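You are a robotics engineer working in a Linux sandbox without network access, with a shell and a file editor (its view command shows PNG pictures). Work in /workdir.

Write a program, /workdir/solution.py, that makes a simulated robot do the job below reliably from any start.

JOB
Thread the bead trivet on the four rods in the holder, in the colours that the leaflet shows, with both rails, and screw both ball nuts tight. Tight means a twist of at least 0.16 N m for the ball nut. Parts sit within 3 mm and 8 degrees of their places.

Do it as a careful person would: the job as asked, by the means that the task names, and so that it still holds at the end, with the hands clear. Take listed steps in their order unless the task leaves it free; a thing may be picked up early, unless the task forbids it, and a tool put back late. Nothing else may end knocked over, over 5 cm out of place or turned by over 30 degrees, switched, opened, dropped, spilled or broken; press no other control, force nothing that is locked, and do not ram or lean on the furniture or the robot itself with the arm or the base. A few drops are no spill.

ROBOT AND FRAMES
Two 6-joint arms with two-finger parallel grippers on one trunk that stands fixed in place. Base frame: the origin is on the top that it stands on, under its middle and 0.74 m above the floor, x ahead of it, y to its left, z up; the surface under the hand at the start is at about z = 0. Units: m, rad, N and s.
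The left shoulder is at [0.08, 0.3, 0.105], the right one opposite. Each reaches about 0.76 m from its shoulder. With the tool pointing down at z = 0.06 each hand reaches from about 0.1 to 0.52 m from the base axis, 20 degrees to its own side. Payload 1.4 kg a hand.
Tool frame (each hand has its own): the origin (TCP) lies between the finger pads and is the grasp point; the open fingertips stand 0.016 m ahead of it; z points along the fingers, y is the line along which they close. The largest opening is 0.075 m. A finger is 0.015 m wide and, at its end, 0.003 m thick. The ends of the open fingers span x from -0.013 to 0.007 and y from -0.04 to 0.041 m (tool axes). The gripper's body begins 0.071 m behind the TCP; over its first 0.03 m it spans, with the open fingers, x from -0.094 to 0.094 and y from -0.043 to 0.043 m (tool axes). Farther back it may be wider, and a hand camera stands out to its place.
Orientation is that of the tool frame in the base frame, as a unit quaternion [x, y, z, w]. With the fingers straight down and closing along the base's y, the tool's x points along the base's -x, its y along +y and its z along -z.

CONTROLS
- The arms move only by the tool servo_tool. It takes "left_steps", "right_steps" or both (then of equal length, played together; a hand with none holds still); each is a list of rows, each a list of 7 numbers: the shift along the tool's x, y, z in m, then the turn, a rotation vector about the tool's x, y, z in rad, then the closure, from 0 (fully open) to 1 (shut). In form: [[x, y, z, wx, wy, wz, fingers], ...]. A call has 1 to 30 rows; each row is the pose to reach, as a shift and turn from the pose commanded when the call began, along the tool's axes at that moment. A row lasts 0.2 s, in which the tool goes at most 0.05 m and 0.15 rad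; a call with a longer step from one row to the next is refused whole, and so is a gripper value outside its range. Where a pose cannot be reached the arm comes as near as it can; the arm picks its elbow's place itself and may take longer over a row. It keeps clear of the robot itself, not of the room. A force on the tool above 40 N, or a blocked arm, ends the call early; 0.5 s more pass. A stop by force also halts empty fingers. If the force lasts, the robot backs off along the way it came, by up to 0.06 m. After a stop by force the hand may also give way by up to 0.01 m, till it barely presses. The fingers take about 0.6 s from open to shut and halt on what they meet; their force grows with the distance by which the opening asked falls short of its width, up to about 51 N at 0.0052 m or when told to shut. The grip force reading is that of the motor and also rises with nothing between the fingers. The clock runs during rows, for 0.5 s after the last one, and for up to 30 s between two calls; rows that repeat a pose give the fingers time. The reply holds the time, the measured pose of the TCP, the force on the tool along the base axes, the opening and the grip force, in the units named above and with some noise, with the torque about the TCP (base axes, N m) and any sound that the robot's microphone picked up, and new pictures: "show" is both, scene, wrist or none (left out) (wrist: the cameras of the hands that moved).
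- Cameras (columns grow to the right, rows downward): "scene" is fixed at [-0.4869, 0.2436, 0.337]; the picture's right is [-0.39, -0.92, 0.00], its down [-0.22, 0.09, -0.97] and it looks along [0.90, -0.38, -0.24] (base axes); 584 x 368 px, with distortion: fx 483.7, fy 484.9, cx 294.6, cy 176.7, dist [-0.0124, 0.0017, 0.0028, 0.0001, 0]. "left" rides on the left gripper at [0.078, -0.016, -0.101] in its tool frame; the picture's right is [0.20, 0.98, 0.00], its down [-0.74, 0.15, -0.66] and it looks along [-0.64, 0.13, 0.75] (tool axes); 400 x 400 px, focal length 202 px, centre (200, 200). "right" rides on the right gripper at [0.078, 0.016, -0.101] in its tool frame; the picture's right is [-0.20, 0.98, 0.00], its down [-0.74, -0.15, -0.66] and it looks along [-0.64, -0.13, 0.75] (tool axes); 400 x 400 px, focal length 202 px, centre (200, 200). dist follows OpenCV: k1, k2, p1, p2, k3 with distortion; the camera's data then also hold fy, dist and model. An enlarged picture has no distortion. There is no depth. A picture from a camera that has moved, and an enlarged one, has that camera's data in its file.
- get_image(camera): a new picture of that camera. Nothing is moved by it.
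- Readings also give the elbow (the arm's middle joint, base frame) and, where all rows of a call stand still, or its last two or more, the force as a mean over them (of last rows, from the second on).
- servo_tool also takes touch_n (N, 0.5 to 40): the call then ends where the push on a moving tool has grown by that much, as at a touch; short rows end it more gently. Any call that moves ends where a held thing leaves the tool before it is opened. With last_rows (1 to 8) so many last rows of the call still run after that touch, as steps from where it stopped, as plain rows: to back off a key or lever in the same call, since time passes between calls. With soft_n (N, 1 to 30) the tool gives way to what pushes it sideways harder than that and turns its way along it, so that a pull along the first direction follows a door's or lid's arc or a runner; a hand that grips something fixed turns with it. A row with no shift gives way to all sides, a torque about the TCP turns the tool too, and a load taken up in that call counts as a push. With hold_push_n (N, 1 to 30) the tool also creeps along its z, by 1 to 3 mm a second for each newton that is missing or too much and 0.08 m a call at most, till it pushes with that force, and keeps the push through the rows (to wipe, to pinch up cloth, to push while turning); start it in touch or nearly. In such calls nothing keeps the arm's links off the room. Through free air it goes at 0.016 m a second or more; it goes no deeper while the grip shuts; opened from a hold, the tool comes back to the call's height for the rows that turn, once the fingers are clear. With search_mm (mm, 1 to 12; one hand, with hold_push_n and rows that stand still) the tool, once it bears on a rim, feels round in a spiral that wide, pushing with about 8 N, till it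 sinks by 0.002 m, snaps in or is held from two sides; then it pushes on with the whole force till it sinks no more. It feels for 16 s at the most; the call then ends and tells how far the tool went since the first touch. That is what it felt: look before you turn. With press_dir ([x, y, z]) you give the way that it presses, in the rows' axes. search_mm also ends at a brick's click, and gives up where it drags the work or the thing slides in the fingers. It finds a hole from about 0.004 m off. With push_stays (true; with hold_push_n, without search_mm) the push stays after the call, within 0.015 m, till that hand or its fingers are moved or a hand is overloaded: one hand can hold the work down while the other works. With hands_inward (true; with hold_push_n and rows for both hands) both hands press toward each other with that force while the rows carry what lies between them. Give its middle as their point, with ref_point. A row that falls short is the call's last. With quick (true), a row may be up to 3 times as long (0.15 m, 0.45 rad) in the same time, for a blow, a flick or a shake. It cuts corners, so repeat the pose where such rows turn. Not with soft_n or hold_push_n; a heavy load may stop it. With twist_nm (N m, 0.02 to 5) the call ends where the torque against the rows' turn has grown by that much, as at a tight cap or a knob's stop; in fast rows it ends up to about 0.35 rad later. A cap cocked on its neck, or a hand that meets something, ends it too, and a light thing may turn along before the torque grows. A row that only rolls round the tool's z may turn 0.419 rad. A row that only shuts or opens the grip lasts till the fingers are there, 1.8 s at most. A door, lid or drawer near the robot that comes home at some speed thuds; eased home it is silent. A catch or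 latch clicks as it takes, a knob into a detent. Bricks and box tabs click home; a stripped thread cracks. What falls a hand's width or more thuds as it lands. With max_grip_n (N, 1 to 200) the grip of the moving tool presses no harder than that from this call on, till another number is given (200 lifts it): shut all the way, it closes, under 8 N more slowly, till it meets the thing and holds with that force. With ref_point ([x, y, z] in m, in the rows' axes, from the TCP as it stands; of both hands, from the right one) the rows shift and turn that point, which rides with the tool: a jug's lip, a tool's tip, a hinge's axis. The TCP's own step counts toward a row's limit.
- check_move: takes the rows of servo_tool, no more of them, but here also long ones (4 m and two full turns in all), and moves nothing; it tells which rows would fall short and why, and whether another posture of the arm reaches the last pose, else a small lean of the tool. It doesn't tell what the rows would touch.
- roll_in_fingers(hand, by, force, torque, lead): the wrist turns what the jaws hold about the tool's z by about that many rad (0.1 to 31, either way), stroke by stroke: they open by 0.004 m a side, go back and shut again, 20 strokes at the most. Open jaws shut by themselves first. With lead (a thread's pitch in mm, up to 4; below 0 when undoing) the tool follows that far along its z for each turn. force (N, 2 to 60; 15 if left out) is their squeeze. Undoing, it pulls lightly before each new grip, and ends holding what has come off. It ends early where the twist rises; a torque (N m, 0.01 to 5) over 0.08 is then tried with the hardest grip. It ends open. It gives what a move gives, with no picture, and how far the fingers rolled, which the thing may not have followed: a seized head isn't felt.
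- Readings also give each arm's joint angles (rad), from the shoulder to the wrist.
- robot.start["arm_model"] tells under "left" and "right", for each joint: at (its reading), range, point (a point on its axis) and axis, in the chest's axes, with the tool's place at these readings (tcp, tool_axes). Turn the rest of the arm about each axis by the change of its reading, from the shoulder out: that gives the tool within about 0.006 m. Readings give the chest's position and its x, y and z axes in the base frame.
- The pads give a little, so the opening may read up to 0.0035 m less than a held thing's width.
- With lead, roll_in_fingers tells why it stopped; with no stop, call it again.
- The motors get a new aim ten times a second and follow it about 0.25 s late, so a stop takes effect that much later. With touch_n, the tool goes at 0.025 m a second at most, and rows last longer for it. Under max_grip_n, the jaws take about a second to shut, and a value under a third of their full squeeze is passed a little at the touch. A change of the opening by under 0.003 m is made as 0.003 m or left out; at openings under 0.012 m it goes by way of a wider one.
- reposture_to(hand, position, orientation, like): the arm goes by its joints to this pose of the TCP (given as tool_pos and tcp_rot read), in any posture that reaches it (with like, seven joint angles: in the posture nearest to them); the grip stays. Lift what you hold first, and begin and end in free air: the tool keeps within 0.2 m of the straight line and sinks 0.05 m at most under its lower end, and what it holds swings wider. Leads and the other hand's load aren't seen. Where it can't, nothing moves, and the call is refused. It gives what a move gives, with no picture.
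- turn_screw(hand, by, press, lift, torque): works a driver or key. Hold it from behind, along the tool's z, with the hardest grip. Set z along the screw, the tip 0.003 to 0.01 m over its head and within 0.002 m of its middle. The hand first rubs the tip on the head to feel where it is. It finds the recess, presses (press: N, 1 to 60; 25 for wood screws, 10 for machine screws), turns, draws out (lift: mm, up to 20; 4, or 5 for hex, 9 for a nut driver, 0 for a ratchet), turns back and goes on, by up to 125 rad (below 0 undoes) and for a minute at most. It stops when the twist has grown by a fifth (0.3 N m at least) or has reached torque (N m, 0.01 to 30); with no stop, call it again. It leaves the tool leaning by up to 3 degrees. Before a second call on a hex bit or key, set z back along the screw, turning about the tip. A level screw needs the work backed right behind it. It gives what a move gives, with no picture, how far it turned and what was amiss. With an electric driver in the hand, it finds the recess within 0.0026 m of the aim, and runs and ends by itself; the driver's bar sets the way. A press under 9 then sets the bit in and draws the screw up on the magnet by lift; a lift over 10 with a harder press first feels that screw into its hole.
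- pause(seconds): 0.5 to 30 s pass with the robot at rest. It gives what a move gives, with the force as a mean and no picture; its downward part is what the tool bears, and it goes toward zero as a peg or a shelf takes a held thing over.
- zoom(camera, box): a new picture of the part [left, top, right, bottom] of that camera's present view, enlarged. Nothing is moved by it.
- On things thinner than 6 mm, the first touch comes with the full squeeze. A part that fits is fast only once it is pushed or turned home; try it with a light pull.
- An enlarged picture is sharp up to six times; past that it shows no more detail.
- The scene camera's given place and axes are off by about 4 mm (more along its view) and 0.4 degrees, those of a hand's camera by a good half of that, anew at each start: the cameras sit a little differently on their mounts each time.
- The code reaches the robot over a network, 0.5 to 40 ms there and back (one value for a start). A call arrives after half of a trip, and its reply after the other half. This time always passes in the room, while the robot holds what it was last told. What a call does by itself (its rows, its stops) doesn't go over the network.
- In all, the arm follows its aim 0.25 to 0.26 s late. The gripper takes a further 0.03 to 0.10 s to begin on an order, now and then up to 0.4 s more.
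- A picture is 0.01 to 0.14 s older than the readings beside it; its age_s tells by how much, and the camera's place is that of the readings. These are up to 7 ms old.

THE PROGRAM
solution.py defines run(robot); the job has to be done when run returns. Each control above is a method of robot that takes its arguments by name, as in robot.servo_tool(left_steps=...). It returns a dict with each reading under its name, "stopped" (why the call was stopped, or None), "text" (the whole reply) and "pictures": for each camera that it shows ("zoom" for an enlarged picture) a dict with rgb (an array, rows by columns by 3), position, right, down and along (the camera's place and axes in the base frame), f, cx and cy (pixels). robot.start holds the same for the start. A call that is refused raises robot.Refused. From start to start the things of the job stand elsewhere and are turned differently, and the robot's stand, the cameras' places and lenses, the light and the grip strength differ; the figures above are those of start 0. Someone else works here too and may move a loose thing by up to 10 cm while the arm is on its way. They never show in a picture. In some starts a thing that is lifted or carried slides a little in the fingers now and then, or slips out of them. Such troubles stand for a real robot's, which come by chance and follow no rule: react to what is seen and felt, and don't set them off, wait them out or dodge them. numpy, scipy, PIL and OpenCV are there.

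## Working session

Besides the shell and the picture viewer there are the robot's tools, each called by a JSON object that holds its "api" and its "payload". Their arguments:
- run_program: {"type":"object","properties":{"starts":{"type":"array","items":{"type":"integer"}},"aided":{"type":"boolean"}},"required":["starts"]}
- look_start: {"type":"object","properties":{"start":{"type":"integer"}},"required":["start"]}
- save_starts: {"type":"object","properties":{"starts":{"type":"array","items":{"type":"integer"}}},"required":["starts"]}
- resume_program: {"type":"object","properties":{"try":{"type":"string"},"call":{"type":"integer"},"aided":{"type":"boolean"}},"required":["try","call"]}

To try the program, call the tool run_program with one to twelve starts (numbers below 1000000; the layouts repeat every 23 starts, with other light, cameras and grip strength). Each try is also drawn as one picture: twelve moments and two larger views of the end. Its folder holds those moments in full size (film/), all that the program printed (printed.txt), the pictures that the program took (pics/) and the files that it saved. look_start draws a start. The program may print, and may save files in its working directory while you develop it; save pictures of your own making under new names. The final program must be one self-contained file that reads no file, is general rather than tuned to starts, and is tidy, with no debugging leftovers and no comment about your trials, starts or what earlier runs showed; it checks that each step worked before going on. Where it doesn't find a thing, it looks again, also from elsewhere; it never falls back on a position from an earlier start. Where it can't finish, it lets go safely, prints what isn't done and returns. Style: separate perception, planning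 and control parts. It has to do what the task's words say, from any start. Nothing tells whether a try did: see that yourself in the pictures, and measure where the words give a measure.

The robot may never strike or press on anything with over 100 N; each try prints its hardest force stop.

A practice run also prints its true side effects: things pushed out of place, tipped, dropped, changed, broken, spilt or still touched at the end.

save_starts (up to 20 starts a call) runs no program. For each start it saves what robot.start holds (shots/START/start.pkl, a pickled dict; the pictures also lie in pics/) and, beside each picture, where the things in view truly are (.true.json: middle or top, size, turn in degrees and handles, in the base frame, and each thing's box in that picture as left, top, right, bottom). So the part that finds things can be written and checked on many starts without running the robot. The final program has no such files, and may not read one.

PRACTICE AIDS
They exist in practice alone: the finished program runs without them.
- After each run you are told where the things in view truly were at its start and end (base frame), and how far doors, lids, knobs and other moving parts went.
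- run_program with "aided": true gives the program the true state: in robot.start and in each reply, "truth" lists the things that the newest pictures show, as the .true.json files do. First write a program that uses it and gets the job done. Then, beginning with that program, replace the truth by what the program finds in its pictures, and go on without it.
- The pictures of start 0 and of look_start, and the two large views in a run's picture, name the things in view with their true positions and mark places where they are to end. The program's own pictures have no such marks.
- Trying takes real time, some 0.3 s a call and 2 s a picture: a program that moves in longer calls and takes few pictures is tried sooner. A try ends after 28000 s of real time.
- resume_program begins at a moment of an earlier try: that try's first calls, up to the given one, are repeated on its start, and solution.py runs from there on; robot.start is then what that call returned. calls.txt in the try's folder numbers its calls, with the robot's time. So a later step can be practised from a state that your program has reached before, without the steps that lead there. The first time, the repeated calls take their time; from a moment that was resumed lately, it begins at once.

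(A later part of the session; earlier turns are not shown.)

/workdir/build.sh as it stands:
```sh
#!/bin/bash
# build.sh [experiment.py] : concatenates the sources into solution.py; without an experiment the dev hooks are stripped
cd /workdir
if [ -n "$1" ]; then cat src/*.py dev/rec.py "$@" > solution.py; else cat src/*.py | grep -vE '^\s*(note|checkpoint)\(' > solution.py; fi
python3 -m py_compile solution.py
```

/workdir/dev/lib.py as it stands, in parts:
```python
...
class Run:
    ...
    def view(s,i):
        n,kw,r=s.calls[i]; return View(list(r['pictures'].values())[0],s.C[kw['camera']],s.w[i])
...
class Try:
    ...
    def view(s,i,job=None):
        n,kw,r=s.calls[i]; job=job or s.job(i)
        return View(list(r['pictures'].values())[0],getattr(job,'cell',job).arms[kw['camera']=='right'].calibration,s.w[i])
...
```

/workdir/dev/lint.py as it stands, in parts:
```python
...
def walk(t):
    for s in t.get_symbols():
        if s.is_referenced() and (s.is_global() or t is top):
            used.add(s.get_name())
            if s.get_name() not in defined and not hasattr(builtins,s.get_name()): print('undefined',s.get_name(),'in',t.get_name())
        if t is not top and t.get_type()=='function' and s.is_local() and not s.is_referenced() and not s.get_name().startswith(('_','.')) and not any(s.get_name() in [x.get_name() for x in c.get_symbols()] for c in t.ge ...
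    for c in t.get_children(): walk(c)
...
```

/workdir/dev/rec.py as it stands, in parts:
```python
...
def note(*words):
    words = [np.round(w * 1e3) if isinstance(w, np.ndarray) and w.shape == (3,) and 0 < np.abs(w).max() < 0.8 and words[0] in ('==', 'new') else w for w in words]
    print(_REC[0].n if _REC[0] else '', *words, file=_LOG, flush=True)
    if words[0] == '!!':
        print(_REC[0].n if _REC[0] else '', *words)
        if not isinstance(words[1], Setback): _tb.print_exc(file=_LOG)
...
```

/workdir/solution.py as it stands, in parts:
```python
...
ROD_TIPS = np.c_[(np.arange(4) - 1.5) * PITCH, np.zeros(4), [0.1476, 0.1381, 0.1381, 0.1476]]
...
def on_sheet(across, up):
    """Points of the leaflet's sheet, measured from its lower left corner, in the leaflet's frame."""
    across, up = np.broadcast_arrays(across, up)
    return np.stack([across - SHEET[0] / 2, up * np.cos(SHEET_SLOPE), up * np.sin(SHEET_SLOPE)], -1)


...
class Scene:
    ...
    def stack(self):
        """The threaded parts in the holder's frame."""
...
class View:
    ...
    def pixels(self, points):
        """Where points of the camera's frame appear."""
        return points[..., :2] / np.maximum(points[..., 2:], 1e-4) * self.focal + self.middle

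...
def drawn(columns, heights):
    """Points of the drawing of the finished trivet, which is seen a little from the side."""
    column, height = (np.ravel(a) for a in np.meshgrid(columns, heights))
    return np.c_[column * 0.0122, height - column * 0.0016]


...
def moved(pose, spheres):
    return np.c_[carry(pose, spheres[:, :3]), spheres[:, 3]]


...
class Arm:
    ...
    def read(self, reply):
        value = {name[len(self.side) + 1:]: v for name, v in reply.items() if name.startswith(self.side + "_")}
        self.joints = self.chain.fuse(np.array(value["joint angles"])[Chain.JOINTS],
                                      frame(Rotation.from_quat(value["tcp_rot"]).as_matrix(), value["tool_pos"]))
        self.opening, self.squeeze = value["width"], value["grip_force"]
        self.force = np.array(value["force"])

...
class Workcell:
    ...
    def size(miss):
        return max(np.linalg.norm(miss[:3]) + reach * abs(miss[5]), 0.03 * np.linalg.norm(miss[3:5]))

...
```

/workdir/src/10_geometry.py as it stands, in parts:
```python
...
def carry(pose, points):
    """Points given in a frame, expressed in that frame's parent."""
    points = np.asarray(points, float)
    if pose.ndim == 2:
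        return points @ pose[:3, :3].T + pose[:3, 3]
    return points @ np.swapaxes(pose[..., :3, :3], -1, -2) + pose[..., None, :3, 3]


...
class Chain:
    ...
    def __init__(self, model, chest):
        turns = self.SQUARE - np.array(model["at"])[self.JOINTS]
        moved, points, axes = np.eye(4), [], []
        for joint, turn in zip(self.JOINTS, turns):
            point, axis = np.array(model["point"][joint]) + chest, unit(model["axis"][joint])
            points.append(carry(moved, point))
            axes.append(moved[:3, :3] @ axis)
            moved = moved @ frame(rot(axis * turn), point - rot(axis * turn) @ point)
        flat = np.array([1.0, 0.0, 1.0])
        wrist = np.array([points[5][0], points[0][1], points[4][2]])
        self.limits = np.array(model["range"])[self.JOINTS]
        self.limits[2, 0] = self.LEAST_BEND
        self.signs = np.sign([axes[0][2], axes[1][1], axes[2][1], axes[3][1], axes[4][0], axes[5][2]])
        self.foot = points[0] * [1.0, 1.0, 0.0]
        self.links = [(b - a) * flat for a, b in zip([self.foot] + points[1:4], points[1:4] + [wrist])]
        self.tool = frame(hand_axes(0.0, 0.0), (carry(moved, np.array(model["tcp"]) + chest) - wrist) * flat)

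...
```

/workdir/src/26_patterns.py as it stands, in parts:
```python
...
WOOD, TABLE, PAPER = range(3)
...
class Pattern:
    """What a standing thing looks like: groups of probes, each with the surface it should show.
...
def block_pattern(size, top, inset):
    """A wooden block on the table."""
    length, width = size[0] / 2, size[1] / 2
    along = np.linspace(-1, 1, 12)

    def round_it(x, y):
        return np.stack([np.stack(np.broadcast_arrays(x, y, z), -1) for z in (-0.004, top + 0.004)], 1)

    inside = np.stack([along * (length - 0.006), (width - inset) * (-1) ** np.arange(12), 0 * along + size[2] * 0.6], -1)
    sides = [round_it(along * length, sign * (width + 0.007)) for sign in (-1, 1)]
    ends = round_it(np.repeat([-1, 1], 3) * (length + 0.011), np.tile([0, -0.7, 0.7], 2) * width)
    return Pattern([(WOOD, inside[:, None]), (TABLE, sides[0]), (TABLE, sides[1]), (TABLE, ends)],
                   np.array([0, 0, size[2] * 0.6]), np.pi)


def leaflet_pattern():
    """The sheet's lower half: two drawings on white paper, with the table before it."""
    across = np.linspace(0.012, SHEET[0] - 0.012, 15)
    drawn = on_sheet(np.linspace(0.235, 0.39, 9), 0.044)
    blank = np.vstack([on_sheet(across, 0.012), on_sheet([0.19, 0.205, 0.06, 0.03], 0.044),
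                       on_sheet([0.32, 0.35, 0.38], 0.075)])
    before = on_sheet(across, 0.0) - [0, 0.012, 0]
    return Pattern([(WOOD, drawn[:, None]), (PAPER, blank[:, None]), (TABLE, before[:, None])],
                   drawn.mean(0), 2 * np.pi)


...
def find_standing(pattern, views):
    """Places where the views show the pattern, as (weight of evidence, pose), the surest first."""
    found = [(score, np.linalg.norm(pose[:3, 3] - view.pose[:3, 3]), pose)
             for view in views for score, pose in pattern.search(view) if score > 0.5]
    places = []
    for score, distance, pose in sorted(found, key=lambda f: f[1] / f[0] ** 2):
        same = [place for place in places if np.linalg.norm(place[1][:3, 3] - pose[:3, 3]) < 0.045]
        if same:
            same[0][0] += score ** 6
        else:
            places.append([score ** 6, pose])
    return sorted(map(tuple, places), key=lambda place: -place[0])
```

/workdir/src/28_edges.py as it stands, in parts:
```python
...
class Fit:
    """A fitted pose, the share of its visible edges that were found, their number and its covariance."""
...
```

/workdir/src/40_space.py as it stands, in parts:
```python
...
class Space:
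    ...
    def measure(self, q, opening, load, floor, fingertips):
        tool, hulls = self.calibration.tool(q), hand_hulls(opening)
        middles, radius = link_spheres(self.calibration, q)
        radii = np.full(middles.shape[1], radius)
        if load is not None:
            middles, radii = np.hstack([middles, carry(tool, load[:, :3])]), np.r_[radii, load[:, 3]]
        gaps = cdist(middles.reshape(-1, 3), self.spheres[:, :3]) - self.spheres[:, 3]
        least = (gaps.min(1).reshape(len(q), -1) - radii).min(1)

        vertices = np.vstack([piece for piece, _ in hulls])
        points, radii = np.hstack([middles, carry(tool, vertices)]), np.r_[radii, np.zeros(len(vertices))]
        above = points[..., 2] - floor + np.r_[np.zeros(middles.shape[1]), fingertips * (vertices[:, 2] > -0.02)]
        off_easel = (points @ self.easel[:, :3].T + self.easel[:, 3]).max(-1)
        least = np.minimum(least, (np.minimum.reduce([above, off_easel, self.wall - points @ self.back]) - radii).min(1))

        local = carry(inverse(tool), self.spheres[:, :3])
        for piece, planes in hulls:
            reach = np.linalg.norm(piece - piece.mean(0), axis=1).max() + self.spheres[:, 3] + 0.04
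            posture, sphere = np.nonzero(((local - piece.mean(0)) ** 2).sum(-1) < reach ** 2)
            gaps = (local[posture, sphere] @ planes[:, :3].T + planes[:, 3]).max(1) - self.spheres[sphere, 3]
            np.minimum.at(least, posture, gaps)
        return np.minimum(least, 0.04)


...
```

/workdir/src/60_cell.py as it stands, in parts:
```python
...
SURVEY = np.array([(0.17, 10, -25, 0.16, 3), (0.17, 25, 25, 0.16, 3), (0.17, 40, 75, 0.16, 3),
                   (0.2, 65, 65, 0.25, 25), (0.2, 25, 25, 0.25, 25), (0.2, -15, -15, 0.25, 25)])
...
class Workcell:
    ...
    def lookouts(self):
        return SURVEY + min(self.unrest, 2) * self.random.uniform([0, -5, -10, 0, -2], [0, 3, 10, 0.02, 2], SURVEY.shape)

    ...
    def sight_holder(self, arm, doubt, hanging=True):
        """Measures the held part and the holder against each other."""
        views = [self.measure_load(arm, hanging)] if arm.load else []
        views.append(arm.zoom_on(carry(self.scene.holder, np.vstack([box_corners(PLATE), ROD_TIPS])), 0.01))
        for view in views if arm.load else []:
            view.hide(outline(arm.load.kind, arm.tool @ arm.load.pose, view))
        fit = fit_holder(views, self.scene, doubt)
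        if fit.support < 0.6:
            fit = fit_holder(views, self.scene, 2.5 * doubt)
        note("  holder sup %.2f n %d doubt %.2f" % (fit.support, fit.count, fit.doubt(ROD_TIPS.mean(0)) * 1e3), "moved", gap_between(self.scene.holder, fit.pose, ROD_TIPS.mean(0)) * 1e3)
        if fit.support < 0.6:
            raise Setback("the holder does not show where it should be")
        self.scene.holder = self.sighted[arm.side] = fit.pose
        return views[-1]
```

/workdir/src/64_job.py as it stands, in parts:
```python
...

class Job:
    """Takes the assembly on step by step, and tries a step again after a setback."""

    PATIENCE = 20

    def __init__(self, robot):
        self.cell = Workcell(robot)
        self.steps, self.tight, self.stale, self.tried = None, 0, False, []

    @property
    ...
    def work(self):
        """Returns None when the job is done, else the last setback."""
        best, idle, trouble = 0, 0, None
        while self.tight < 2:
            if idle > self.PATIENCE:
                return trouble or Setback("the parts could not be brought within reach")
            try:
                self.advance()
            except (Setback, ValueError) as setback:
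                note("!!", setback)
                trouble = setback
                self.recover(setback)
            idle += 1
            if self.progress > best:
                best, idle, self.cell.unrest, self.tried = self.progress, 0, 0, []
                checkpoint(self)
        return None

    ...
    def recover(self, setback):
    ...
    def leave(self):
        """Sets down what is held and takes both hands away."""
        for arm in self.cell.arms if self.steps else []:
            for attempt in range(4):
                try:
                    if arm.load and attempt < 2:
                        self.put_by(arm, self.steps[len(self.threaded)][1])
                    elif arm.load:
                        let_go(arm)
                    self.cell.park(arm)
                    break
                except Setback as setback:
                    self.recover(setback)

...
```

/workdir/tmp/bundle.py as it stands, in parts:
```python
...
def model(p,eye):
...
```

```bash
cd /workdir && cat src/27_axes.py src/27_leaflet.py src/28_edges.py
```

```text
# ---------------------------------------------------------------- which way a ball's hole points

def spread_directions(count):
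    height, turn = 1 - (2 * np.arange(count) + 1) / count, np.arange(count) * np.pi * (3 - np.sqrt(5))
    return np.c_[np.sqrt(1 - height ** 2)[:, None] * np.c_[np.cos(turn), np.sin(turn)], height]


DIRECTIONS = spread_directions(5000)


def outline_votes(view, kind, middle):
    """For each direction of the hole, how well the ball's drawn-out shape and flat ends fit its outline."""
    radius, stretch = width_of(kind) / 2, stretch_of(kind)
    heights = np.linspace(-middle_of(kind)[2], height_of(kind) - middle_of(kind)[2], 80)
    widths = np.sqrt(np.maximum(radius ** 2 - (heights / stretch) ** 2, 0.0))
    slopes = np.linspace(-1, 1, 201)
    bulges = (np.outer(np.sqrt(1 - slopes ** 2), widths) + np.outer(slopes, heights)).max(1) - radius
    local = carry(inverse(view.pose), middle)
    ray, distance = unit(local), np.linalg.norm(local)
    steps = np.arange(-75, 76) * 0.00004
    directions, across = cone(ray, np.arcsin((radius + steps) / distance), BEARINGS)
    pixels = view.pixels(directions)
    colours = ndimage.gaussian_filter(view.sample(view.lab, pixels), (0.3, 3.0, 0), order=(0, 1, 0), mode="nearest")
    seen = view.shows(pixels[:, len(steps) // 2])
    found = crest(np.linalg.norm(colours, axis=2), len(steps) // 2, 68)[0][seen] * 0.00004
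    normals = (across - ray * radius / distance)[seen] @ view.pose[:3, :3].T
    errors = found - np.interp(DIRECTIONS @ normals.T, slopes, bulges)
    design, weights = np.c_[ring(BEARINGS), np.ones(BEARINGS)][seen], np.ones_like(errors)
    for scale in (0.0006, 0.0003, 0.00015, 0.00015):
        normal = np.einsum("nb,bi,bj->nij", weights, design, design) + 0.01 * np.eye(3)
        left = errors - np.linalg.solve(normal, ((weights * errors) @ design)[..., None])[..., 0] @ design.T
        weights = 1 / (1 + (left / scale) ** 2)
    return weights.sum(1) / BEARINGS


def mouth_votes(view, kind, middle):
    """For each direction of the hole, how much darker than its rim the picture is where its mouth would be."""
    sight = unit(view.pose[:3, 3] - middle)
    facing = DIRECTIONS @ sight
    ends = -DIRECTIONS if kind == "nut" else DIRECTIONS * np.sign(facing)[:, None]
    shade = np.log(cv2.GaussianBlur(view.rgb.max(2), (0, 0), 1.0) + 0.03)
    first = unit(np.cross(ends, sight + 1e-4))
    spokes = ring(16) @ np.stack([first, np.cross(ends, first)], -2)
    inside, rim = (view.sample(shade, view.project(middle + depth * ends[:, None] + radius * spokes))
                   for radius, depth in ((0.0027, 0.0102), (0.0045, 0.0105)))
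    contrast = np.sort(np.tanh((rim - inside) / 0.25), 1)[:, :12].mean(1)
    return (contrast - 0.3) * np.clip((ends @ sight - 0.15) / 0.2, 0, 1)


def hole_axis(view, kind, pose):
    """The direction from a ball's underside to its top; in doubt, one near that of the given pose."""
    middle = carry(pose, middle_of(kind))
    votes = outline_votes(view, kind, middle) + mouth_votes(view, kind, middle)
    votes += 0.12 * np.clip((DIRECTIONS @ pose[:3, 2] - 0.5) / 0.3, 0, 1)
    near = DIRECTIONS @ DIRECTIONS[votes.argmax()] > 0.98
    return unit(np.exp((votes[near] - votes.max()) / 0.03) @ DIRECTIONS[near])


def tipped(kind, pose, axis):
    """A ball's pose, turned about its middle till its hole points along the axis."""
    turn = rot(unit(np.cross(pose[:3, 2], axis)) * angle_between(pose[:3, 2], axis))
    return frame(turn @ pose[:3, :3], carry(pose, middle_of(kind))) @ frame(None, -middle_of(kind))


# ---------------------------------------------------------------- reading the leaflet

DRAWING = np.array([0.11, 0.0465])
DRAWN_ROWS, DRAWN_RAILS, DRAWN_NUTS = (-0.0179, -0.0079, 0.0079, 0.0174), (-0.027, -0.0011, 0.0246), 0.0349
INKS = {"pink": [0.9, 0.3], "purple": [0.25, 0.5], "teal": [-0.62, 0.04], "cream": [0.08, -0.26]}


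def drawn(columns, heights):
    """Points of the drawing of the finished trivet, which is seen a little from the side."""
    column, height = (np.ravel(a) for a in np.meshgrid(columns, heights))
    return np.c_[column * 0.0122, height - column * 0.0016]


def read_drawing(view, leaflet):
    """How well the view shows the finished trivet, and how unlike each colour each of its beads is."""
    step, steps = 0.001, np.arange(-80, 81)
    pixels = view.project(carry(leaflet, on_sheet(DRAWING[0] + step * steps[:, None], DRAWING[1] + step * steps)))
    picture, seen = cv2.GaussianBlur(view.sample(view.rgb, pixels), (0, 0), 1.0), view.shows(pixels)
    if seen.mean() < 0.4:
        return 0.0, None
    picture = picture / np.percentile(picture[seen], 75, axis=0)
    unlike = np.linalg.norm(tint(picture)[:, :, None] - np.array(list(INKS.values())), axis=3)
    red, blue = np.moveaxis(tint(picture), -1, 0)
    paper = np.clip((picture.min(2) - 0.6) / 0.2, 0, 1)
    wood = np.clip((red - 0.12) / 0.1, 0, 1) * np.clip(-blue / 0.08, 0, 1) * (picture[..., 1] < 0.55)
    ink = np.exp(-0.5 * (unlike.min(2) / 0.2) ** 2) * (1 - paper) * (1 - wood)
    columns = np.arange(4) - 1.5
    beads = drawn(columns, DRAWN_ROWS)
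    probes = [(ink, beads), (wood, drawn(columns, DRAWN_RAILS)), (wood, drawn([-1.5, 1.5], DRAWN_NUTS)),
              (paper, np.vstack([drawn([-2.6, 2.7], DRAWN_ROWS), drawn([-0.4, 0.4], DRAWN_NUTS)]))]
    best = 0.0, None
    for scale, turn in itertools.product((0.94, 1.0, 1.06), (-0.06, 0.0, 0.06)):
        def cells(points):
            return np.round(points @ [[scale, turn], [-turn, scale]] / step).astype(int) + 45

        score = np.prod([np.mean([(image * seen)[i:i + 71, j:j + 71] for i, j in cells(points)], 0)
                         for image, points in probes], 0)
        score = ndimage.uniform_filter(score, 3)
        if score.max() > best[0]:
            best = score.max(), unlike[tuple((cells(beads) + np.unravel_index(score.argmax(), score.shape)).T)]
    return best


def bead_colours(readings):
    """The colours of the sixteen beads, bottom row first, or None while the readings leave a doubt."""
    clear = [(score ** 4, unlike) for score, unlike in readings if score > 0.4]
    if not clear:
        return None
    unlike = sum(weight * unlike for weight, unlike in clear) / sum(weight for weight, _ in clear)
    choice, ranked = unlike.argmin(1), np.sort(unlike, 1)
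    if (np.bincount(choice, minlength=4) != 4).any() or (ranked[:, 1] - ranked[:, 0]).min() < 0.1:
        return None
    return [list(INKS)[k] for k in choice]


# ---------------------------------------------------------------- exact poses from edges
# An edge point is a row of seven numbers: its place, the edge's direction and how far it is trusted.

def line(start, end, count, trust=1.0):
    start, end = np.array(start, float), np.array(end, float)
    shares = (np.arange(count)[:, None] + 0.5) / count
    return np.c_[start + shares * (end - start), np.tile(unit(end - start), (count, 1)), np.full(count, trust)]


def loop(points, trust=1.0):
    return np.c_[points, unit(np.roll(points, -1, 0) - np.roll(points, 1, 0)), np.full(len(points), trust)]


def circle(middle, radius, count):
    return loop(middle + radius * np.c_[ring(count), np.zeros(count)])


def rim(size, height, spacing, eye=None, near=False):
    """The level edges of a box at one height: all four, or only those near or far from the eye."""
    edges = [np.zeros((0, 7))]
    for axis, sign in ((0, -1), (0, 1), (1, -1), (1, 1)):
        middle, run = np.array([0.0, 0.0, height]), np.eye(3)[1 - axis] * (size[1 - axis] / 2 - 0.002)
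        middle[axis] = sign * size[axis] / 2
        if eye is None or (sign * eye[axis] > size[axis] / 2) == near:
            edges.append(line(middle - run, middle + run, max(5, int(size[1 - axis] / spacing))))
    return np.vstack(edges)


def ball_edges(kind, eye, count=72):
    """The outline of a bead or nut: a ball, a little drawn out along its hole and flat at the ends."""
    middle, radius = middle_of(kind), width_of(kind) / 2
    stretch = np.array([1.0, 1.0, stretch_of(kind)])
    sight = (eye - middle) / stretch
    share = radius / np.linalg.norm(sight)
    first = unit(np.cross(sight, [1e-3, 0.0, 1.0]))
    spokes = ring(count) @ np.array([first, np.cross(unit(sight), first)])
    points = radius * (share * unit(sight) + np.sqrt(max(1 - share ** 2, 0.0)) * spokes)
    height = np.clip(points[:, 2], -middle[2] / stretch[2], (height_of(kind) - middle[2]) / stretch[2])
    across = unit(points[:, :2]) * np.sqrt(np.maximum(radius ** 2 - height ** 2, 0.0))[:, None]
    return loop(middle + np.c_[across, height] * stretch)


def rail_edges(eye):
    holes = [circle([x, 0, RAIL[2]], RAIL_HOLE, 12) for x in ROD_TIPS[:, 0]]
    return np.vstack([rim(RAIL, RAIL[2], 0.004), rim(RAIL, 0.0, 0.008, eye, near=True)] + holes)


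def part_edges(kind, eye):
    return rail_edges(eye) if kind == "rail" else ball_edges(kind, eye)


def holder_edges(stack, eye):
    """The edges of the holder, its rods and the parts on them that show from the eye's place."""
    edges = [rim(PLATE, PLATE[2], 0.006, eye), rim(PLATE, PLATE_FOOT, 0.006, eye, near=True),
             rim(RAIL, SOCKET[2], 0.006)]
    edges += [circle(SCREW * [sign, 1, 1], SCREW_RADIUS, 12) for sign in (-1, 1)]
    for tip in ROD_TIPS:
        away = unit((tip - eye) * [1, 1, 0])
        for side in np.outer([-1, 1], np.cross(UP, away)) * ROD_RADIUS:
            edges.append(line(tip + side - 0.003 * UP, tip + side - 0.033 * UP, 10))
            edges.append(line(tip + side - 0.033 * UP, tip * [1, 1, 0] + side + 0.03 * UP, 12, 0.7))
        top = circle(tip, TIP_RADIUS, 24)
        edges.append(top[(top[:, :3] - tip) @ away > 0.7 * TIP_RADIUS])
    for part in stack:
        own = eye - part.place
        loose = rim(RAIL, RAIL[2], 0.006) if part.kind == "rail" else ball_edges(part.kind, own, 16)
        edges.append(np.c_[loose[:, :3] + part.place, loose[:, 3:6], np.full(len(loose), 0.15)])
    edges = np.vstack(edges)
    return edges[~hidden(stack, edges[:, :3], eye)]


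def hidden(stack, points, eye):
    """Which points of the holder's frame lie behind or inside its rods, its socket or the stack."""
    sight, slack = eye - points, 0.0003
    covered = behind_box(points, sight, box_corners(SOCKET - 2 * slack))
    for tip in ROD_TIPS:
        share = np.clip(((tip - points) * sight)[:, :2].sum(1) / (sight[:, :2] ** 2).sum(1), 0, 1)
        nearest = points + share[:, None] * sight - tip
        covered |= (np.hypot(*nearest[:, :2].T) < ROD_RADIUS - slack) & (nearest[:, 2] < -slack)
    for part in stack:
        if part.kind == "rail":
            covered |= behind_box(points, sight, box_corners(RAIL - 2 * slack, slack) + part.place)
        else:
            covered |= behind_ball(points, sight, part.middle, width_of(part.kind) / 2 - slack)
    return covered


def behind_ball(points, sight, middle, radius):
    share = np.clip(((middle - points) * sight).sum(1) / (sight ** 2).sum(1), 0, 1)
    return np.linalg.norm(points + share[:, None] * sight - middle, axis=1) < radius


def behind_box(points, sight, box):
    shares = (np.array([box.min(0), box.max(0)])[:, None] - points) / np.where(sight == 0, 1e-9, sight)
    return np.maximum(shares.min(0).max(1), 0) < np.minimum(shares.max(0).min(1), 1)


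def edge_profiles(view, pose, edges, reach):
    """For each visible edge point: edge strength across it, its motion in pixels per twist, its trust."""
    placed = inverse(view.pose) @ pose
    points, tangents = edges[:, :3], edges[:, 3:6]
    pixels = view.pixels(carry(placed, points))
    along = unit(view.pixels(carry(placed, points + 1e-4 * tangents)) - pixels)
    normals = along[:, ::-1] * [1, -1]
    moved = view.pixels(carry(np.array([nudged(placed, 1e-5 * axis) for axis in np.eye(6)]), points))
    motion = np.einsum("kni,ni->nk", moved - pixels, normals) / 1e-5
    seen = view.shows(pixels) & (carry(placed, points)[:, 2] > 0.02)
    offsets = np.arange(-reach * 3, reach * 3 + 1) / 3
    probes = pixels[seen, None] + offsets[:, None] * normals[seen, None]
    colours = np.array([view.sample(view.lab, probes + k * along[seen, None]) for k in (-2, -1, 0, 1, 2)])
    across = np.linalg.norm(ndimage.gaussian_filter1d(colours.mean(0), 1.8, 1, 1, mode="nearest"), axis=2) * 3
    lengthwise = np.linalg.norm(ndimage.gaussian_filter1d(colours[4] - colours[0], 1.8, 1), axis=2) / 4
    return np.maximum(across - lengthwise, 0) * view.shows(probes), motion[seen], edges[seen, 6]


@dataclass
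class Fit:
    """A fitted pose, the share of its visible edges that were found, their number and its covariance."""
    pose: np.ndarray
    support: float
    count: int
    covariance: np.ndarray

    def doubt(self, point):
        """How far off a point of the body may be."""
        motion = np.hstack([np.cross(point, np.eye(3)), np.eye(3)])
        return np.sqrt(np.linalg.eigvalsh(motion @ self.covariance @ motion.T).max())


def fit_edges(views, edges, pose, spread):
    """Fits a body's pose to its edges in the views; spread is how far off it may be, as twists."""
    def profiles(reach):
        now = nudged(pose, scale @ state)
        parts = [edge_profiles(v, now, edges(carry(inverse(now), v.pose[:3, 3])), reach) for v in views]
        strength, motion, trust = (np.concatenate(column) for column in zip(*parts))
        return strength, motion @ scale, trust

    scale = spread if np.ndim(spread) == 2 else np.diag(spread)[:, np.nonzero(spread)[0]]
    random, state = np.random.default_rng(0), np.zeros(scale.shape[1])
    for width in (1.2, 0.4):
        strength, motion, trust = profiles(40)
        if len(motion) < 12:
            return Fit(pose, 0.0, 0, scale @ scale.T)
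        votes = np.sqrt(np.minimum(strength, 12.0))
        middle, cloud = np.zeros_like(state), width * np.eye(len(state))
        for blur in (9.0, 6.0, 4.0, 3.0, 2.0, 1.0):
            tries = middle + random.standard_normal((1500, len(state))) @ cloud
            tries[0] = middle
            cells = np.clip(np.round(tries @ motion.T * 3).astype(int) + 120, 0, 240)
            score = ndimage.gaussian_filter1d(votes, blur, 1)[np.arange(len(motion)), cells].mean(1)
            best = tries[np.argsort(0.01 * ((state + tries) ** 2).sum(1) - score)[:40]]
            middle, cloud = best[:5].mean(0), np.linalg.cholesky(np.cov(best.T) + 1e-6 * np.eye(len(state))).T
        state = state + middle
    for reach in (9, 6, 5):
        strength, motion, trust = profiles(4)
        offsets, height = crest(strength, 12, reach)
        offsets, step = offsets / 3, np.zeros_like(state)
        sharp = trust * np.minimum(height / 3.0, 1.0) * (np.abs(offsets) < (reach - 1) / 3)
        for _ in range(4):
            weights = sharp / (1 + ((offsets - motion @ step) / 0.6) ** 2) / 0.6 ** 2
            normal = motion.T @ (motion * weights[:, None]) + np.eye(len(state))
            step = np.linalg.solve(normal, motion.T @ (weights * offsets) - state)
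        state = state + step
    found = (height > 1.0) & (np.abs(offsets - motion @ step) < 0.9)
    return Fit(nudged(pose, scale @ state), trust @ found / max(trust.sum(), 1.0), len(motion),
               scale @ np.linalg.inv(normal) @ scale.T)
```

```bash
cd /workdir && python3 - <<'E'
def sub(p, *pairs):
    s=open(p).read()
    for a,b in pairs:
        assert a in s,(p,a)
        s=s.replace(a,b)
    open(p,'w').write(s)
sub('src/28_edges.py',
('''    """A fitted pose, the share of its visible edges that were found, their number and its covariance."""''','''    """A fitted pose, the share of its visible edges that were found, and the number of those edges."""'''),
('''    covariance: np.ndarray

    def doubt(self, point):
        """How far off a point of the body may be."""
        motion = np.hstack([np.cross(point, np.eye(3)), np.eye(3)])
        return np.sqrt(np.linalg.eigvalsh(motion @ self.covariance @ motion.T).max())
''',''),
('return Fit(pose, 0.0, 0, scale @ scale.T)','return Fit(pose, 0.0, 0)'),
('''len(motion),
               scale @ np.linalg.inv(normal) @ scale.T)''','len(motion))'),
('    moved = view.pixels(carry(np.array([nudged','    after = view.pixels(carry(np.array([nudged'),
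('"kni,ni->nk", moved - pixels','"kni,ni->nk", after - pixels'))
sub('src/60_cell.py',('''note("  holder sup %.2f n %d doubt %.2f" % (fit.support, fit.count, fit.doubt(ROD_TIPS.mean(0)) * 1e3),''','''note("  holder sup %.2f n %d" % (fit.support, fit.count),'''))
sub('src/10_geometry.py',
('moved, points, axes = np.eye(4), [], []','motion, points, axes = np.eye(4), [], []'),
('points.append(carry(moved, point))','points.append(carry(motion, point))'),
('axes.append(moved[:3, :3] @ axis)','axes.append(motion[:3, :3] @ axis)'),
('moved = moved @ frame','motion = motion @ frame'),
('(carry(moved, np.array(model["tcp"])','(carry(motion, np.array(model["tcp"])'))
sub('src/26_patterns.py',
('    drawn = on_sheet(np.linspace(0.235','    parts = on_sheet(np.linspace(0.235'),
('''    return Pattern([(WOOD, drawn[:, None]), (PAPER, blank[:, None]), (TABLE, before[:, None])],
                   drawn.mean(0), 2 * np.pi)''','''    return Pattern([(WOOD, parts[:, None]), (PAPER, blank[:, None]), (TABLE, before[:, None])],
                   parts.mean(0), 2 * np.pi)'''))
sub('src/64_job.py',
('''                note("!!", setback)
''','''                note("!!", setback)
                print(f"Setback after {len(self.threaded)} parts: {setback}.")
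'''))
E
./build.sh; awk 'length>120{print FILENAME": "FNR": "length}' solution.py; wc solution.py; cat dev/lint.py; python3 - <<'E'
import ast,re,collections
s=open('/workdir/solution.py').read()
t=ast.parse(s)
names=collections.Counter(re.findall(r'[A-Za-z_]\w*',s))
for n in ast.walk(t):
    if isinstance(n,(ast.FunctionDef,ast.ClassDef)) and names[n.name]<2: print('unused def',n.name)
    if isinstance(n,ast.Name) and isinstance(n.ctx,ast.Store) and names[n.id]<2: print('unused name',n.id,n.lineno)
    if isinstance(n,ast.Attribute) and isinstance(n.ctx,ast.Store) and names[n.attr]<2: print('unused attr',n.attr,n.lineno)
    if isinstance(n,(ast.Import,ast.ImportFrom)):
        for a in n.names:
            if names[a.asname or a.name]<2: print('unused import',a.name)
    if isinstance(n,ast.FunctionDef):
        st={m.id for m in ast.walk(n) if isinstance(m,ast.Name) and isinstance(m.ctx,ast.Store)}|{a.arg for a in n.args.args}
        ld={m.id for m in ast.walk(n) if isinstance(m,ast.Name) and isinstance(m.ctx,ast.Load)}
        for x in st-ld-{'_','self'}: print('unused local',x,n.name)
E
grep -n "#" solution.py | grep -v "# ---\|# ===" | cut -c1-170; cat dev/rec.py
```

```text
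solution.py: 745: 121
solution.py: 1243: 121
solution.py: 1892: 121
  2404  13463 113985 solution.py
import ast,builtins,sys,symtable,re
src=open(sys.argv[1] if len(sys.argv)>1 else '/workdir/solution.py').read()
top=symtable.symtable(src,'s','exec'); defined={s.get_name() for s in top.get_symbols() if s.is_assigned() or s.is_imported() or s.is_namespace()}
used=set()
def walk(t):
    for s in t.get_symbols():
        if s.is_referenced() and (s.is_global() or t is top):
            used.add(s.get_name())
            if s.get_name() not in defined and not hasattr(builtins,s.get_name()): print('undefined',s.get_name(),'in',t.get_name())
        if t is not top and t.get_type()=='function' and s.is_local() and not s.is_referenced() and not s.get_name().startswith(('_','.')) and not any(s.get_name() in [x.get_name() for x in c.get_symbols()] for c in t.get_children()): print('unused local',s.get_name(),'in',t.get_name())
    for c in t.get_children(): walk(c)
walk(top); print('unused globals',sorted(defined-used))
tree=ast.parse(src); attrs={n.attr for n in ast.walk(tree) if isinstance(n,ast.Attribute) and isinstance(n.ctx,ast.Load)}
print('unused members',[c.name+'.'+f.name for c in tree.body if isinstance(c,ast.ClassDef) for f in c.body if isinstance(f,ast.FunctionDef) and f.name not in attrs and not f.name.startswith('__')])
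print('stored only',sorted({n.attr for n in ast.walk(tree) if isinstance(n,ast.Attribute) and isinstance(n.ctx,ast.Store)}-attrs))
print('long lines',[i+1 for i,l in enumerate(src.split('\n')) if len(l)>120], 'lines',src.count('\n'))
unused local distance find_standing
19:# Geometry and kinematics
114:    LEAST_BEND = 0.52  # with a straighter elbow the tool's reading no longer fixes the posture
188:# Shapes of the parts and of the gripper
195:SLANT = 0.42  # a bead or nut that leans less than this drops onto its flat end
306:# Perception
902:# An edge point is a row of seven numbers: its place, the edge's direction and how far it is trusted.
1154:# Planning
1598:# Control
2065:        # Leaning jaws meet the table early when they are wide; half shut, they go deeper.
2169:    # A nut hardly sinks, and one that has caught would lift the whole trivet: only a plain miss is taken back.
2204:# A stroke is given by its grip (N), the torque that ends it (N m) and its turn in a row (rad).
2276:# The job


# ---------------------------------------------------------------- dev only
import pickle as _pickle, time as _time, traceback as _tb, os as _os
np.set_printoptions(precision=1, suppress=True, linewidth=170)
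_LOG = open('log.txt', 'w'); _REC = [None]
def note(*words):
    words = [np.round(w * 1e3) if isinstance(w, np.ndarray) and w.shape == (3,) and 0 < np.abs(w).max() < 0.8 and words[0] in ('==', 'new') else w for w in words]
    print(_REC[0].n if _REC[0] else '', *words, file=_LOG, flush=True)
    if words[0] == '!!':
        print(_REC[0].n if _REC[0] else '', *words)
        if not isinstance(words[1], Setback): _tb.print_exc(file=_LOG)
class Recorder:
    def __init__(self, robot, n=0):
        self._r = robot; self.start = robot.start; self.Refused = robot.Refused; self.n = n; _REC[0] = self
        self._f = open('rec.pkl', 'wb'); _pickle.dump(dict(robot.start, first_call=n), self._f); self._f.flush()
    def __getattr__(self, name):
        def call(**kw):
            try:
                r = getattr(self._r, name)(**kw)
            except self.Refused as e:
                self.n += 1; _pickle.dump((name, kw, str(e)), self._f); self._f.flush(); raise
            self.n += 1; self.last = r
            if 'heard' in r['text']: note('heard', r['text'].split('heard')[1][:30].strip())
            s = dict(r); s['pictures'] = {k: dict(p, rgb=cv2.imencode('.png', p['rgb'])[1]) for k, p in r.get('pictures', {}).items()}
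            _pickle.dump((name, kw, s), self._f); self._f.flush()
            return r
        return call
def _plain(x):
    if isinstance(x, Arm): return ('Arm', {k: _plain(v) for k, v in x.__dict__.items() if k not in ('robot', 'chain')})
    if type(x).__name__ in ('Part', 'Load', 'Scene', 'Calibration', 'Chain', 'Job', 'Workcell'): return (type(x).__name__, {k: _plain(v) for k, v in x.__dict__.items()})
    return [_plain(v) for v in x] if isinstance(x, list) else x
def _build(x):
    if isinstance(x, tuple) and len(x) == 2 and isinstance(x[1], dict):
        o = object.__new__(globals()[x[0]]); o.__dict__.update({k: _build(v) for k, v in x[1].items()})
        if x[0] == 'Arm': o.chain = o.calibration.chain
        return o
    return [_build(v) for v in x] if isinstance(x, list) else x
def checkpoint(job):
    _pickle.dump(_plain(job), open('ck_%d.pkl' % _REC[0].n, 'wb')); note('checkpoint')
def restore(robot, path):
    job = _build(_pickle.load(open(path, 'rb'))); robot = Recorder(robot, int(path.split('ck_')[1][:-4]))
    for arm in job.cell.arms: arm.robot = robot
    return robot, job
```

```bash
cd /workdir && sed -n '745p;1243p;1892p' solution.py; python3 - <<'E'
def sub(p, *pairs):
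    s=open(p).read()
    for a,b in pairs:
        assert a in s,(p,a)
        s=s.replace(a,b)
    open(p,'w').write(s)
sub('src/26_patterns.py',
('''    inside = np.stack([along * (length - 0.006), (width - inset) * (-1) ** np.arange(12), 0 * along + size[2] * 0.6], -1)''',
'''    inside = np.c_[along * (length - 0.006), (width - inset) * (-1) ** np.arange(12), np.full(12, size[2] * 0.6)]'''),
('for score, distance, pose in sorted(found','for score, _, pose in sorted(found'))
sub('src/40_space.py',
('''        least = np.minimum(least, (np.minimum.reduce([above, off_easel, self.wall - points @ self.back]) - radii).min(1))''',
'''        off_wall = self.wall - points @ self.back
        least = np.minimum(least, (np.minimum.reduce([above, off_easel, off_wall]) - radii).min(1))'''))
sub('src/60_cell.py',
('''        return SURVEY + min(self.unrest, 2) * self.random.uniform([0, -5, -10, 0, -2], [0, 3, 10, 0.02, 2], SURVEY.shape)''',
'''        scatter = self.random.uniform([0, -5, -10, 0, -2], [0, 3, 10, 0.02, 2], SURVEY.shape)
        return SURVEY + min(self.unrest, 2) * scatter'''))
sub('src/64_job.py',
('''class Job:
''','''# A picture that shows too little can make a fit fail; that counts as a setback too.
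TROUBLES = (Setback, ValueError, IndexError, cv2.error)


class Job:
'''),
('except (Setback, ValueError) as setback:','except TROUBLES as setback:'),
('''                except Setback as setback:
                    self.recover(setback)''','''                except TROUBLES as setback:
                    self.recover(setback)'''))
E
./build.sh; python3 dev/lint.py | grep -v "unused local"; grep -n "note\|checkpoint\|open(" solution.py; timeout 550 python3 tmp/plan_all.py 1 2>&1 | cut -c1-200; cp solution.py tmp/final_v1.py
```

```text
    inside = np.stack([along * (length - 0.006), (width - inset) * (-1) ** np.arange(12), 0 * along + size[2] * 0.6], -1)
        least = np.minimum(least, (np.minimum.reduce([above, off_easel, self.wall - points @ self.back]) - radii).min(1))
        return SURVEY + min(self.unrest, 2) * self.random.uniform([0, -5, -10, 0, -2], [0, 3, 10, 0.02, 2], SURVEY.shape)
unused globals ['run']
unused members []
stored only []
long lines [] lines 2410
start2 7s max 0.5 piR25/1 puL25/1 puR25/1 piL25/1 crR20/1 piR20/1 piR20/1 crL25/1 raL30/2 teR20/0 crL25/1 crL25/1 teR20/0 puR30/1 teR20/1 teR20/1 puL20/1 raL40/7 nuR15/2 [right 25 135] nuL40/4 [left 3
start7 10s max 1.9 piR20/1 puR20/1 puR20/2 piR20/1 crR20/1 piR25/2 piR20/2 crR20/1 raL35/2 teR20/1 crR20/1 crR20/1 teR20/1 puR20/1 teR20/1 teR20/1 puR20/1 (raR 6) raL40/5 nuR20/2 [right 20 130] nuR15/
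start9 8s max 0.8 piR20/1 puR20/1 puR20/2 piR20/1 crR20/1 piR25/1 piR20/2 crR20/1 raL30/4 teR20/1 crR25/1 crR20/2 teR20/1 puR20/1 teR20/1 teR20/1 puR20/1 (raR 9) raL40/5 nuR20/2 [right 20 130] nuL35/3
start12 8s max 1.8 piR25/1 puR25/1 puR25/1 piR20/1 crR20/1 piR25/2 piR25/3 crR20/1 raL30/4 teR20/1 crR20/1 crR25/2 teR20/1 puR20/1 teR25/1 teR30/2 puR25/1 (raR 6) raL40/5 nuR20/2 [right 20 125] nuL35/
start16 7s max 1.0 piR25/1 puR25/1 puL30/2 piR25/1 crR25/1 piR25/2 piR25/3 crR25/1 raL30/2 teR25/1 crR25/1 crL30/1 teR25/1 puR25/1 teR25/1 teR25/3 puR20/1 (raR 7) raL40/5 nuR20/3 [right 35 130] nuR30/
start19 6s max 0.5 piR20/0 puR15/1 puR25/1 piR20/1 crR20/1 piR15/1 piL25/2 crL25/1 raR20/2 teR20/0 crL30/1 crL25/2 teR20/0 puR35/2 teR20/1 teR20/1 puL25/1 raR40/7 nuR15/2 [right 20 130] nuL25/3 [right
```

```bash
cd /workdir && grep -c "note(" solution.py; tail -12 solution.py; md5sum solution.py tmp/final_v1.py
```

```text
0
        if self.steps is None:
            return "everything"
        left = [f"{kind} on rod {', '.join(str(rod + 1) for rod in rods)}"
                for kind, rods in self.steps[len(self.threaded):]]
        return "; ".join(left + [f"tightening {2 - self.tight} of the nuts"])


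def run(robot):
    job = Job(robot)
    trouble = job.work()
    job.leave()
    print(f"Not done: {job.undone()} ({trouble})." if trouble else "The trivet is threaded and both nuts are tight.")
16512be35a0c145bd0ccf0228d55e932  solution.py
16512be35a0c145bd0ccf0228d55e932  tmp/final_v1.py
```

{"api": "run_program", "payload": {"starts": [20,21,22,57]}}

```text
start 20: the program ran to its end; ended at 421 s after 563 calls; force stops 0; side effects: none; picture: runs/029_start20/film.png
truly, at the start (base frame, m): trivet bead middle [0.51, -0.323, 0.015], turned -23.0 degrees; trivet bead middle [0.14, 0.07, 0.015], turned -16.0 degrees; trivet bead middle [0.258, 0.093, 0.015], turned -16.0 degrees; trivet bead middle [0.41, -0.282, 0.015], turned -23.0 degrees; trivet bead middle [0.154, 0.122, 0.015], turned -16.0 degrees; trivet bead middle [0.088, 0.085, 0.015], turned -16.0 degrees; trivet bead middle [0.244, 0.041, 0.015], turned -16.0 degrees; trivet bead middle [0.44, -0.352, 0.015], turned -23.0 degrees; trivet rail middle [0.125, -0.21, 0.007], turned -53.0 degrees; trivet bead middle [0.56, -0.344, 0.015], turned -23.0 degrees; trivet bead middle [0.192, 0.056, 0.015], turned -16.0 degrees; trivet bead middle [0.102, 0.137, 0.015], turned -16.0 degrees; trivet bead middle [0.46, -0.302, 0.015], turned -23.0 degrees; trivet bead middle [0.539, -0.394, 0.015], turned -23.0 degrees; trivet bead middle [0.39, -0.331, 0.015], turned -23.0 degrees; trivet bead middle [0.489, -0.373, 0.015], turned -23.0 degrees
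truly, at the end (base frame, m): trivet bead middle [0.362, -0.085, 0.056], turned -8.0 degrees; trivet bead middle [0.38, -0.105, 0.035], turned -150.0 degrees; trivet bead middle [0.362, -0.086, 0.035], turned -24.0 degrees; trivet bead middle [0.38, -0.105, 0.056], turned -67.0 degrees; trivet bead middle [0.155, 0.122, 0.015], turned -16.0 degrees; trivet bead middle [0.342, -0.067, 0.035], turned 23.0 degrees; trivet bead middle [0.399, -0.124, 0.035], turned -40.0 degrees; trivet bead middle [0.44, -0.352, 0.015], turned -23.0 degrees; trivet rail middle [0.125, -0.21, 0.007], turned -53.0 degrees; trivet bead middle [0.56, -0.344, 0.015], turned -23.0 degrees; trivet bead middle [0.4, -0.124, 0.056], turned -88.0 degrees; trivet bead middle [0.342, -0.067, 0.056], turned -131.0 degrees; trivet bead middle [0.46, -0.302, 0.015], turned -23.0 degrees; trivet bead middle [0.539, -0.394, 0.015], turned -23.0 degrees; trivet bead middle [0.39, -0.331, 0.015], turned -23.0 degrees; trivet bead middle [0.489, -0.373, 0.015], turned -23.0 degrees
Setback after 8 parts: the left arm refused a call: it found no way there; nothing moved.
Setback after 8 parts: the left arm refused a call: it found no way there; nothing moved.
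Setback after 8 parts: the right arm refused a call: it found no way there; nothing moved.
Setback after 8 parts: the rail part is not where it was.
Setback after 8 parts: no way was found to take a rail part.
Setback after 8 parts: no way was found to take a rail part.
Setback after 8 parts: no way was found to take a rail part.
Setback after 8 parts: no way was found to take a rail part.
Setback after 8 parts: no way was found to take a rail part.
Setback after 8 parts: no way was found to take a rail part.
Setback after 8 parts: no way was found to take a rail part.
Setback after 8 parts: no way was found to take a rail part.
Setback after 8 parts: no way was found to take a rail part.
Setback after 8 parts: no way was found to take a rail part.
Setback after 8 parts: no way was found to take a rail part.
Setback after 8 parts: no way was found to take a rail part.
Setback after 8 parts: no way was found to take a rail part.
Setback after 8 parts: no way was found to take a rail part.
Setback after 8 parts: no way was found to take a rail part.
Setback after 8 parts: no way was found to take a rail part.
Setback after 8 parts: no way was found to take a rail part.
Not done: rail on rod 1, 2, 3, 4; teal on rod 1; cream on rod 2; cream on rod 3; teal on rod 4; purple on rod 1; teal on rod 2; teal on rod 3; purple on rod 4; rail on rod 1, 2, 3, 4; nut on rod 1; nut on rod 4; tightening 2 of the nuts (no way was found to take a rail part).

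start 21: the program ran to its end; ended at 1640 s after 1215 calls; force stops 1, the hardest at 40 N; side effects: none; picture: runs/029_start21/film.png
truly, at the start (base frame, m): trivet bead middle [0.209, 0.109, 0.015], turned -101.0 degrees; trivet bead middle [0.417, 0.365, 0.015], turned -135.0 degrees; trivet bead middle [0.38, 0.25, 0.015], turned -135.0 degrees; trivet bead middle [0.229, 0.215, 0.015], turned -101.0 degrees; trivet bead middle [0.456, 0.327, 0.015], turned -135.0 degrees; trivet bead middle [0.455, 0.403, 0.015], turned -135.0 degrees; trivet bead middle [0.341, 0.288, 0.015], turned -135.0 degrees; trivet bead middle [0.166, 0.172, 0.015], turned -101.0 degrees; trivet rail middle [0.67, 0.259, 0.007], turned 76.0 degrees; trivet bead middle [0.198, 0.056, 0.015], turned -101.0 degrees; trivet bead middle [0.379, 0.327, 0.015], turned -135.0 degrees; trivet bead middle [0.494, 0.365, 0.015], turned -135.0 degrees; trivet bead middle [0.219, 0.162, 0.015], turned -101.0 degrees; trivet bead middle [0.145, 0.066, 0.015], turned -101.0 degrees; trivet bead middle [0.176, 0.225, 0.015], turned -101.0 degrees; trivet bead middle [0.156, 0.119, 0.015], turned -101.0 degrees
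truly, at the end (base frame, m): trivet bead middle [0.428, 0.152, 0.035], turned -58.0 degrees; trivet bead middle [0.372, 0.095, 0.113], turned -150.0 degrees; trivet bead middle [0.409, 0.134, 0.035], turned -110.0 degrees; trivet bead middle [0.409, 0.133, 0.056], turned -110.0 degrees; trivet bead middle [0.391, 0.114, 0.092], turned -121.0 degrees; trivet bead middle [0.39, 0.114, 0.056], turned -77.0 degrees; trivet bead middle [0.371, 0.095, 0.035], turned -121.0 degrees; trivet bead middle [0.41, 0.133, 0.092], turned -76.0 degrees; trivet rail middle [0.4, 0.123, 0.131], turned -135.0 degrees; trivet bead middle [0.391, 0.114, 0.113], turned -8.0 degrees; trivet bead middle [0.371, 0.095, 0.056], turned -148.0 degrees; trivet bead middle [0.428, 0.152, 0.056], turned -144.0 degrees; trivet bead middle [0.372, 0.095, 0.092], turned -94.0 degrees; trivet bead middle [0.429, 0.152, 0.113], turned -37.0 degrees; trivet bead middle [0.41, 0.133, 0.113], turned -138.0 degrees; trivet bead middle [0.428, 0.152, 0.092], turned 2.0 degrees
Setback after 8 parts: the rail part has moved.
Setback after 14 parts: the left arm refused a call: it found no way there; nothing moved.
Setback after 14 parts: the teal part has not gone onto its rod.
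Setback after 15 parts: the teal part is not where it was.
Setback after 17 parts: the rail part is not where it was.
Setback after 17 parts: the left arm was stopped: stopped in row 2 (left hand): the force on the tool passed its limit at 40 N (the readings are from after the stop); the commanded pose is now the measured one.
Setback after 19 parts: the nut part has moved.
The trivet is threaded and both nuts are tight.

start 22: the program ran to its end; ended at 1420 s after 1033 calls; force stops 0; side effects: none; picture: runs/029_start22/film.png
truly, at the start (base frame, m): trivet bead middle [0.443, -0.324, 0.015], turned -41.0 degrees; trivet bead middle [0.152, 0.054, 0.015], turned -34.0 degrees; trivet bead middle [0.272, 0.039, 0.015], turned -34.0 degrees; trivet bead middle [0.361, -0.253, 0.015], turned -41.0 degrees; trivet bead middle [0.182, 0.099, 0.015], turned -34.0 degrees; trivet bead middle [0.108, 0.084, 0.015], turned -34.0 degrees; trivet bead middle [0.242, -0.006, 0.015], turned -34.0 degrees; trivet bead middle [0.367, -0.33, 0.015], turned -41.0 degrees; trivet rail middle [0.246, -0.156, 0.007], turned -124.0 degrees; trivet bead middle [0.484, -0.36, 0.015], turned -41.0 degrees; trivet bead middle [0.197, 0.024, 0.015], turned -34.0 degrees; trivet bead middle [0.138, 0.129, 0.015], turned -34.0 degrees; trivet bead middle [0.402, -0.289, 0.015], turned -41.0 degrees; trivet bead middle [0.448, -0.4, 0.015], turned -41.0 degrees; trivet bead middle [0.326, -0.294, 0.015], turned -41.0 degrees; trivet bead middle [0.407, -0.365, 0.015], turned -41.0 degrees
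truly, at the end (base frame, m): trivet bead middle [0.397, -0.121, 0.056], turned -66.0 degrees; trivet bead middle [0.434, -0.158, 0.113], turned -120.0 degrees; trivet bead middle [0.416, -0.14, 0.035], turned -106.0 degrees; trivet bead middle [0.416, -0.14, 0.056], turned -61.0 degrees; trivet bead middle [0.434, -0.159, 0.056], turned -125.0 degrees; trivet bead middle [0.378, -0.102, 0.035], turned -159.0 degrees; trivet bead middle [0.434, -0.159, 0.035], turned -138.0 degrees; trivet bead middle [0.415, -0.14, 0.092], turned -68.0 degrees; trivet rail middle [0.407, -0.131, 0.074], turned -45.0 degrees; trivet bead middle [0.397, -0.121, 0.113], turned -73.0 degrees; trivet bead middle [0.397, -0.121, 0.092], turned -163.0 degrees; trivet bead middle [0.378, -0.103, 0.056], turned -115.0 degrees; trivet bead middle [0.378, -0.103, 0.092], turned -36.0 degrees; trivet bead middle [0.378, -0.103, 0.113], turned -31.0 degrees; trivet bead middle [0.416, -0.139, 0.113], turned -56.0 degrees; trivet bead middle [0.434, -0.158, 0.092], turned -29.0 degrees
The trivet is threaded and both nuts are tight.

start 57: the program ran to its end; ended at 2272 s after 1744 calls; force stops 0; side effects: tv nut0 on the floor; picture: runs/029_start57/film.png
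truly, at the start (base frame, m): trivet bead middle [0.188, 0.069, 0.015], turned -119.0 degrees; trivet bead middle [0.439, 0.368, 0.015], turned -143.0 degrees; trivet bead middle [0.385, 0.26, 0.015], turned -143.0 degrees; trivet bead middle [0.241, 0.163, 0.015], turned -119.0 degrees; trivet bead middle [0.471, 0.325, 0.015], turned -143.0 degrees; trivet bead middle [0.482, 0.4, 0.015], turned -143.0 degrees; trivet bead middle [0.352, 0.303, 0.015], turned -143.0 degrees; trivet bead middle [0.167, 0.142, 0.015], turned -119.0 degrees; trivet rail middle [0.652, 0.259, 0.007], turned -114.0 degrees; trivet bead middle [0.162, 0.022, 0.015], turned -119.0 degrees; trivet bead middle [0.396, 0.336, 0.015], turned -143.0 degrees; trivet bead middle [0.514, 0.357, 0.015], turned -143.0 degrees; trivet bead middle [0.214, 0.116, 0.015], turned -119.0 degrees; trivet bead middle [0.115, 0.048, 0.015], turned -119.0 degrees; trivet bead middle [0.141, 0.095, 0.015], turned -119.0 degrees; trivet bead middle [0.428, 0.292, 0.015], turned -143.0 degrees
truly, at the end (base frame, m): trivet bead middle [0.409, 0.133, 0.056], turned -34.0 degrees; trivet bead middle [0.408, 0.133, 0.035], turned -127.0 degrees; trivet bead middle [0.39, 0.114, 0.035], turned -129.0 degrees; trivet bead middle [0.389, 0.114, 0.056], turned -25.0 degrees; trivet bead middle [0.371, 0.096, 0.056], turned -145.0 degrees; trivet bead middle [0.427, 0.152, 0.035], turned -123.0 degrees; trivet bead middle [0.371, 0.096, 0.035], turned -144.0 degrees; trivet bead middle [0.409, 0.133, 0.092], turned 3.0 degrees; trivet rail middle [0.4, 0.124, 0.131], turned 45.0 degrees; trivet bead middle [0.371, 0.095, 0.092], turned -50.0 degrees; trivet bead middle [0.39, 0.114, 0.092], turned -106.0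 degrees; trivet bead middle [0.428, 0.151, 0.056], turned -161.0 degrees; trivet bead middle [0.428, 0.151, 0.092], turned -78.0 degrees; trivet bead middle [0.428, 0.151, 0.113], turned -39.0 degrees; trivet bead middle [0.409, 0.133, 0.113], turned -24.0 degrees; trivet bead middle [0.39, 0.114, 0.113], turned -8.0 degrees
Setback after 8 parts: the rail part does not come to rest over its rod.
Setback after 17 parts: the rail part has moved.
Setback after 17 parts: the right arm was stopped: stopped in row 6 (right hand): the held thing left the tool; the commanded pose is now the measured one.
Setback after 19 parts: the left arm was stopped: stopped in row 11 (left hand): the held thing left the tool; the commanded pose is now the measured one.
Setback after 19 parts: the nut part is not where it was.
Setback after 19 parts: no way was found to take a nut part.
Setback after 19 parts: no way was found to take a nut part.
Setback after 19 parts: no way was found to take a nut part.
Setback after 19 parts: no way was found to take a nut part.
Setback after 19 parts: no way was found to take a nut part.
Setback after 19 parts: no way was found to take a nut part.
Setback after 19 parts: no way was found to take a nut part.
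Setback after 19 parts: no way was found to take a nut part.
Setback after 19 parts: no way was found to take a nut part.
Setback after 19 parts: no way was found to take a nut part.
Setback after 19 parts: no way was found to take a nut part.
Setback after 19 parts: no way was found to take a nut part.
Setback after 19 parts: no way was found to take a nut part.
Setback after 19 parts: no way was found to take a nut part.
Setback after 19 parts: no way was found to take a nut part.
Setback after 19 parts: no way was found to take a nut part.
Not done: nut on rod 4; tightening 1 of the nuts (no way was found to take a nut part).
```

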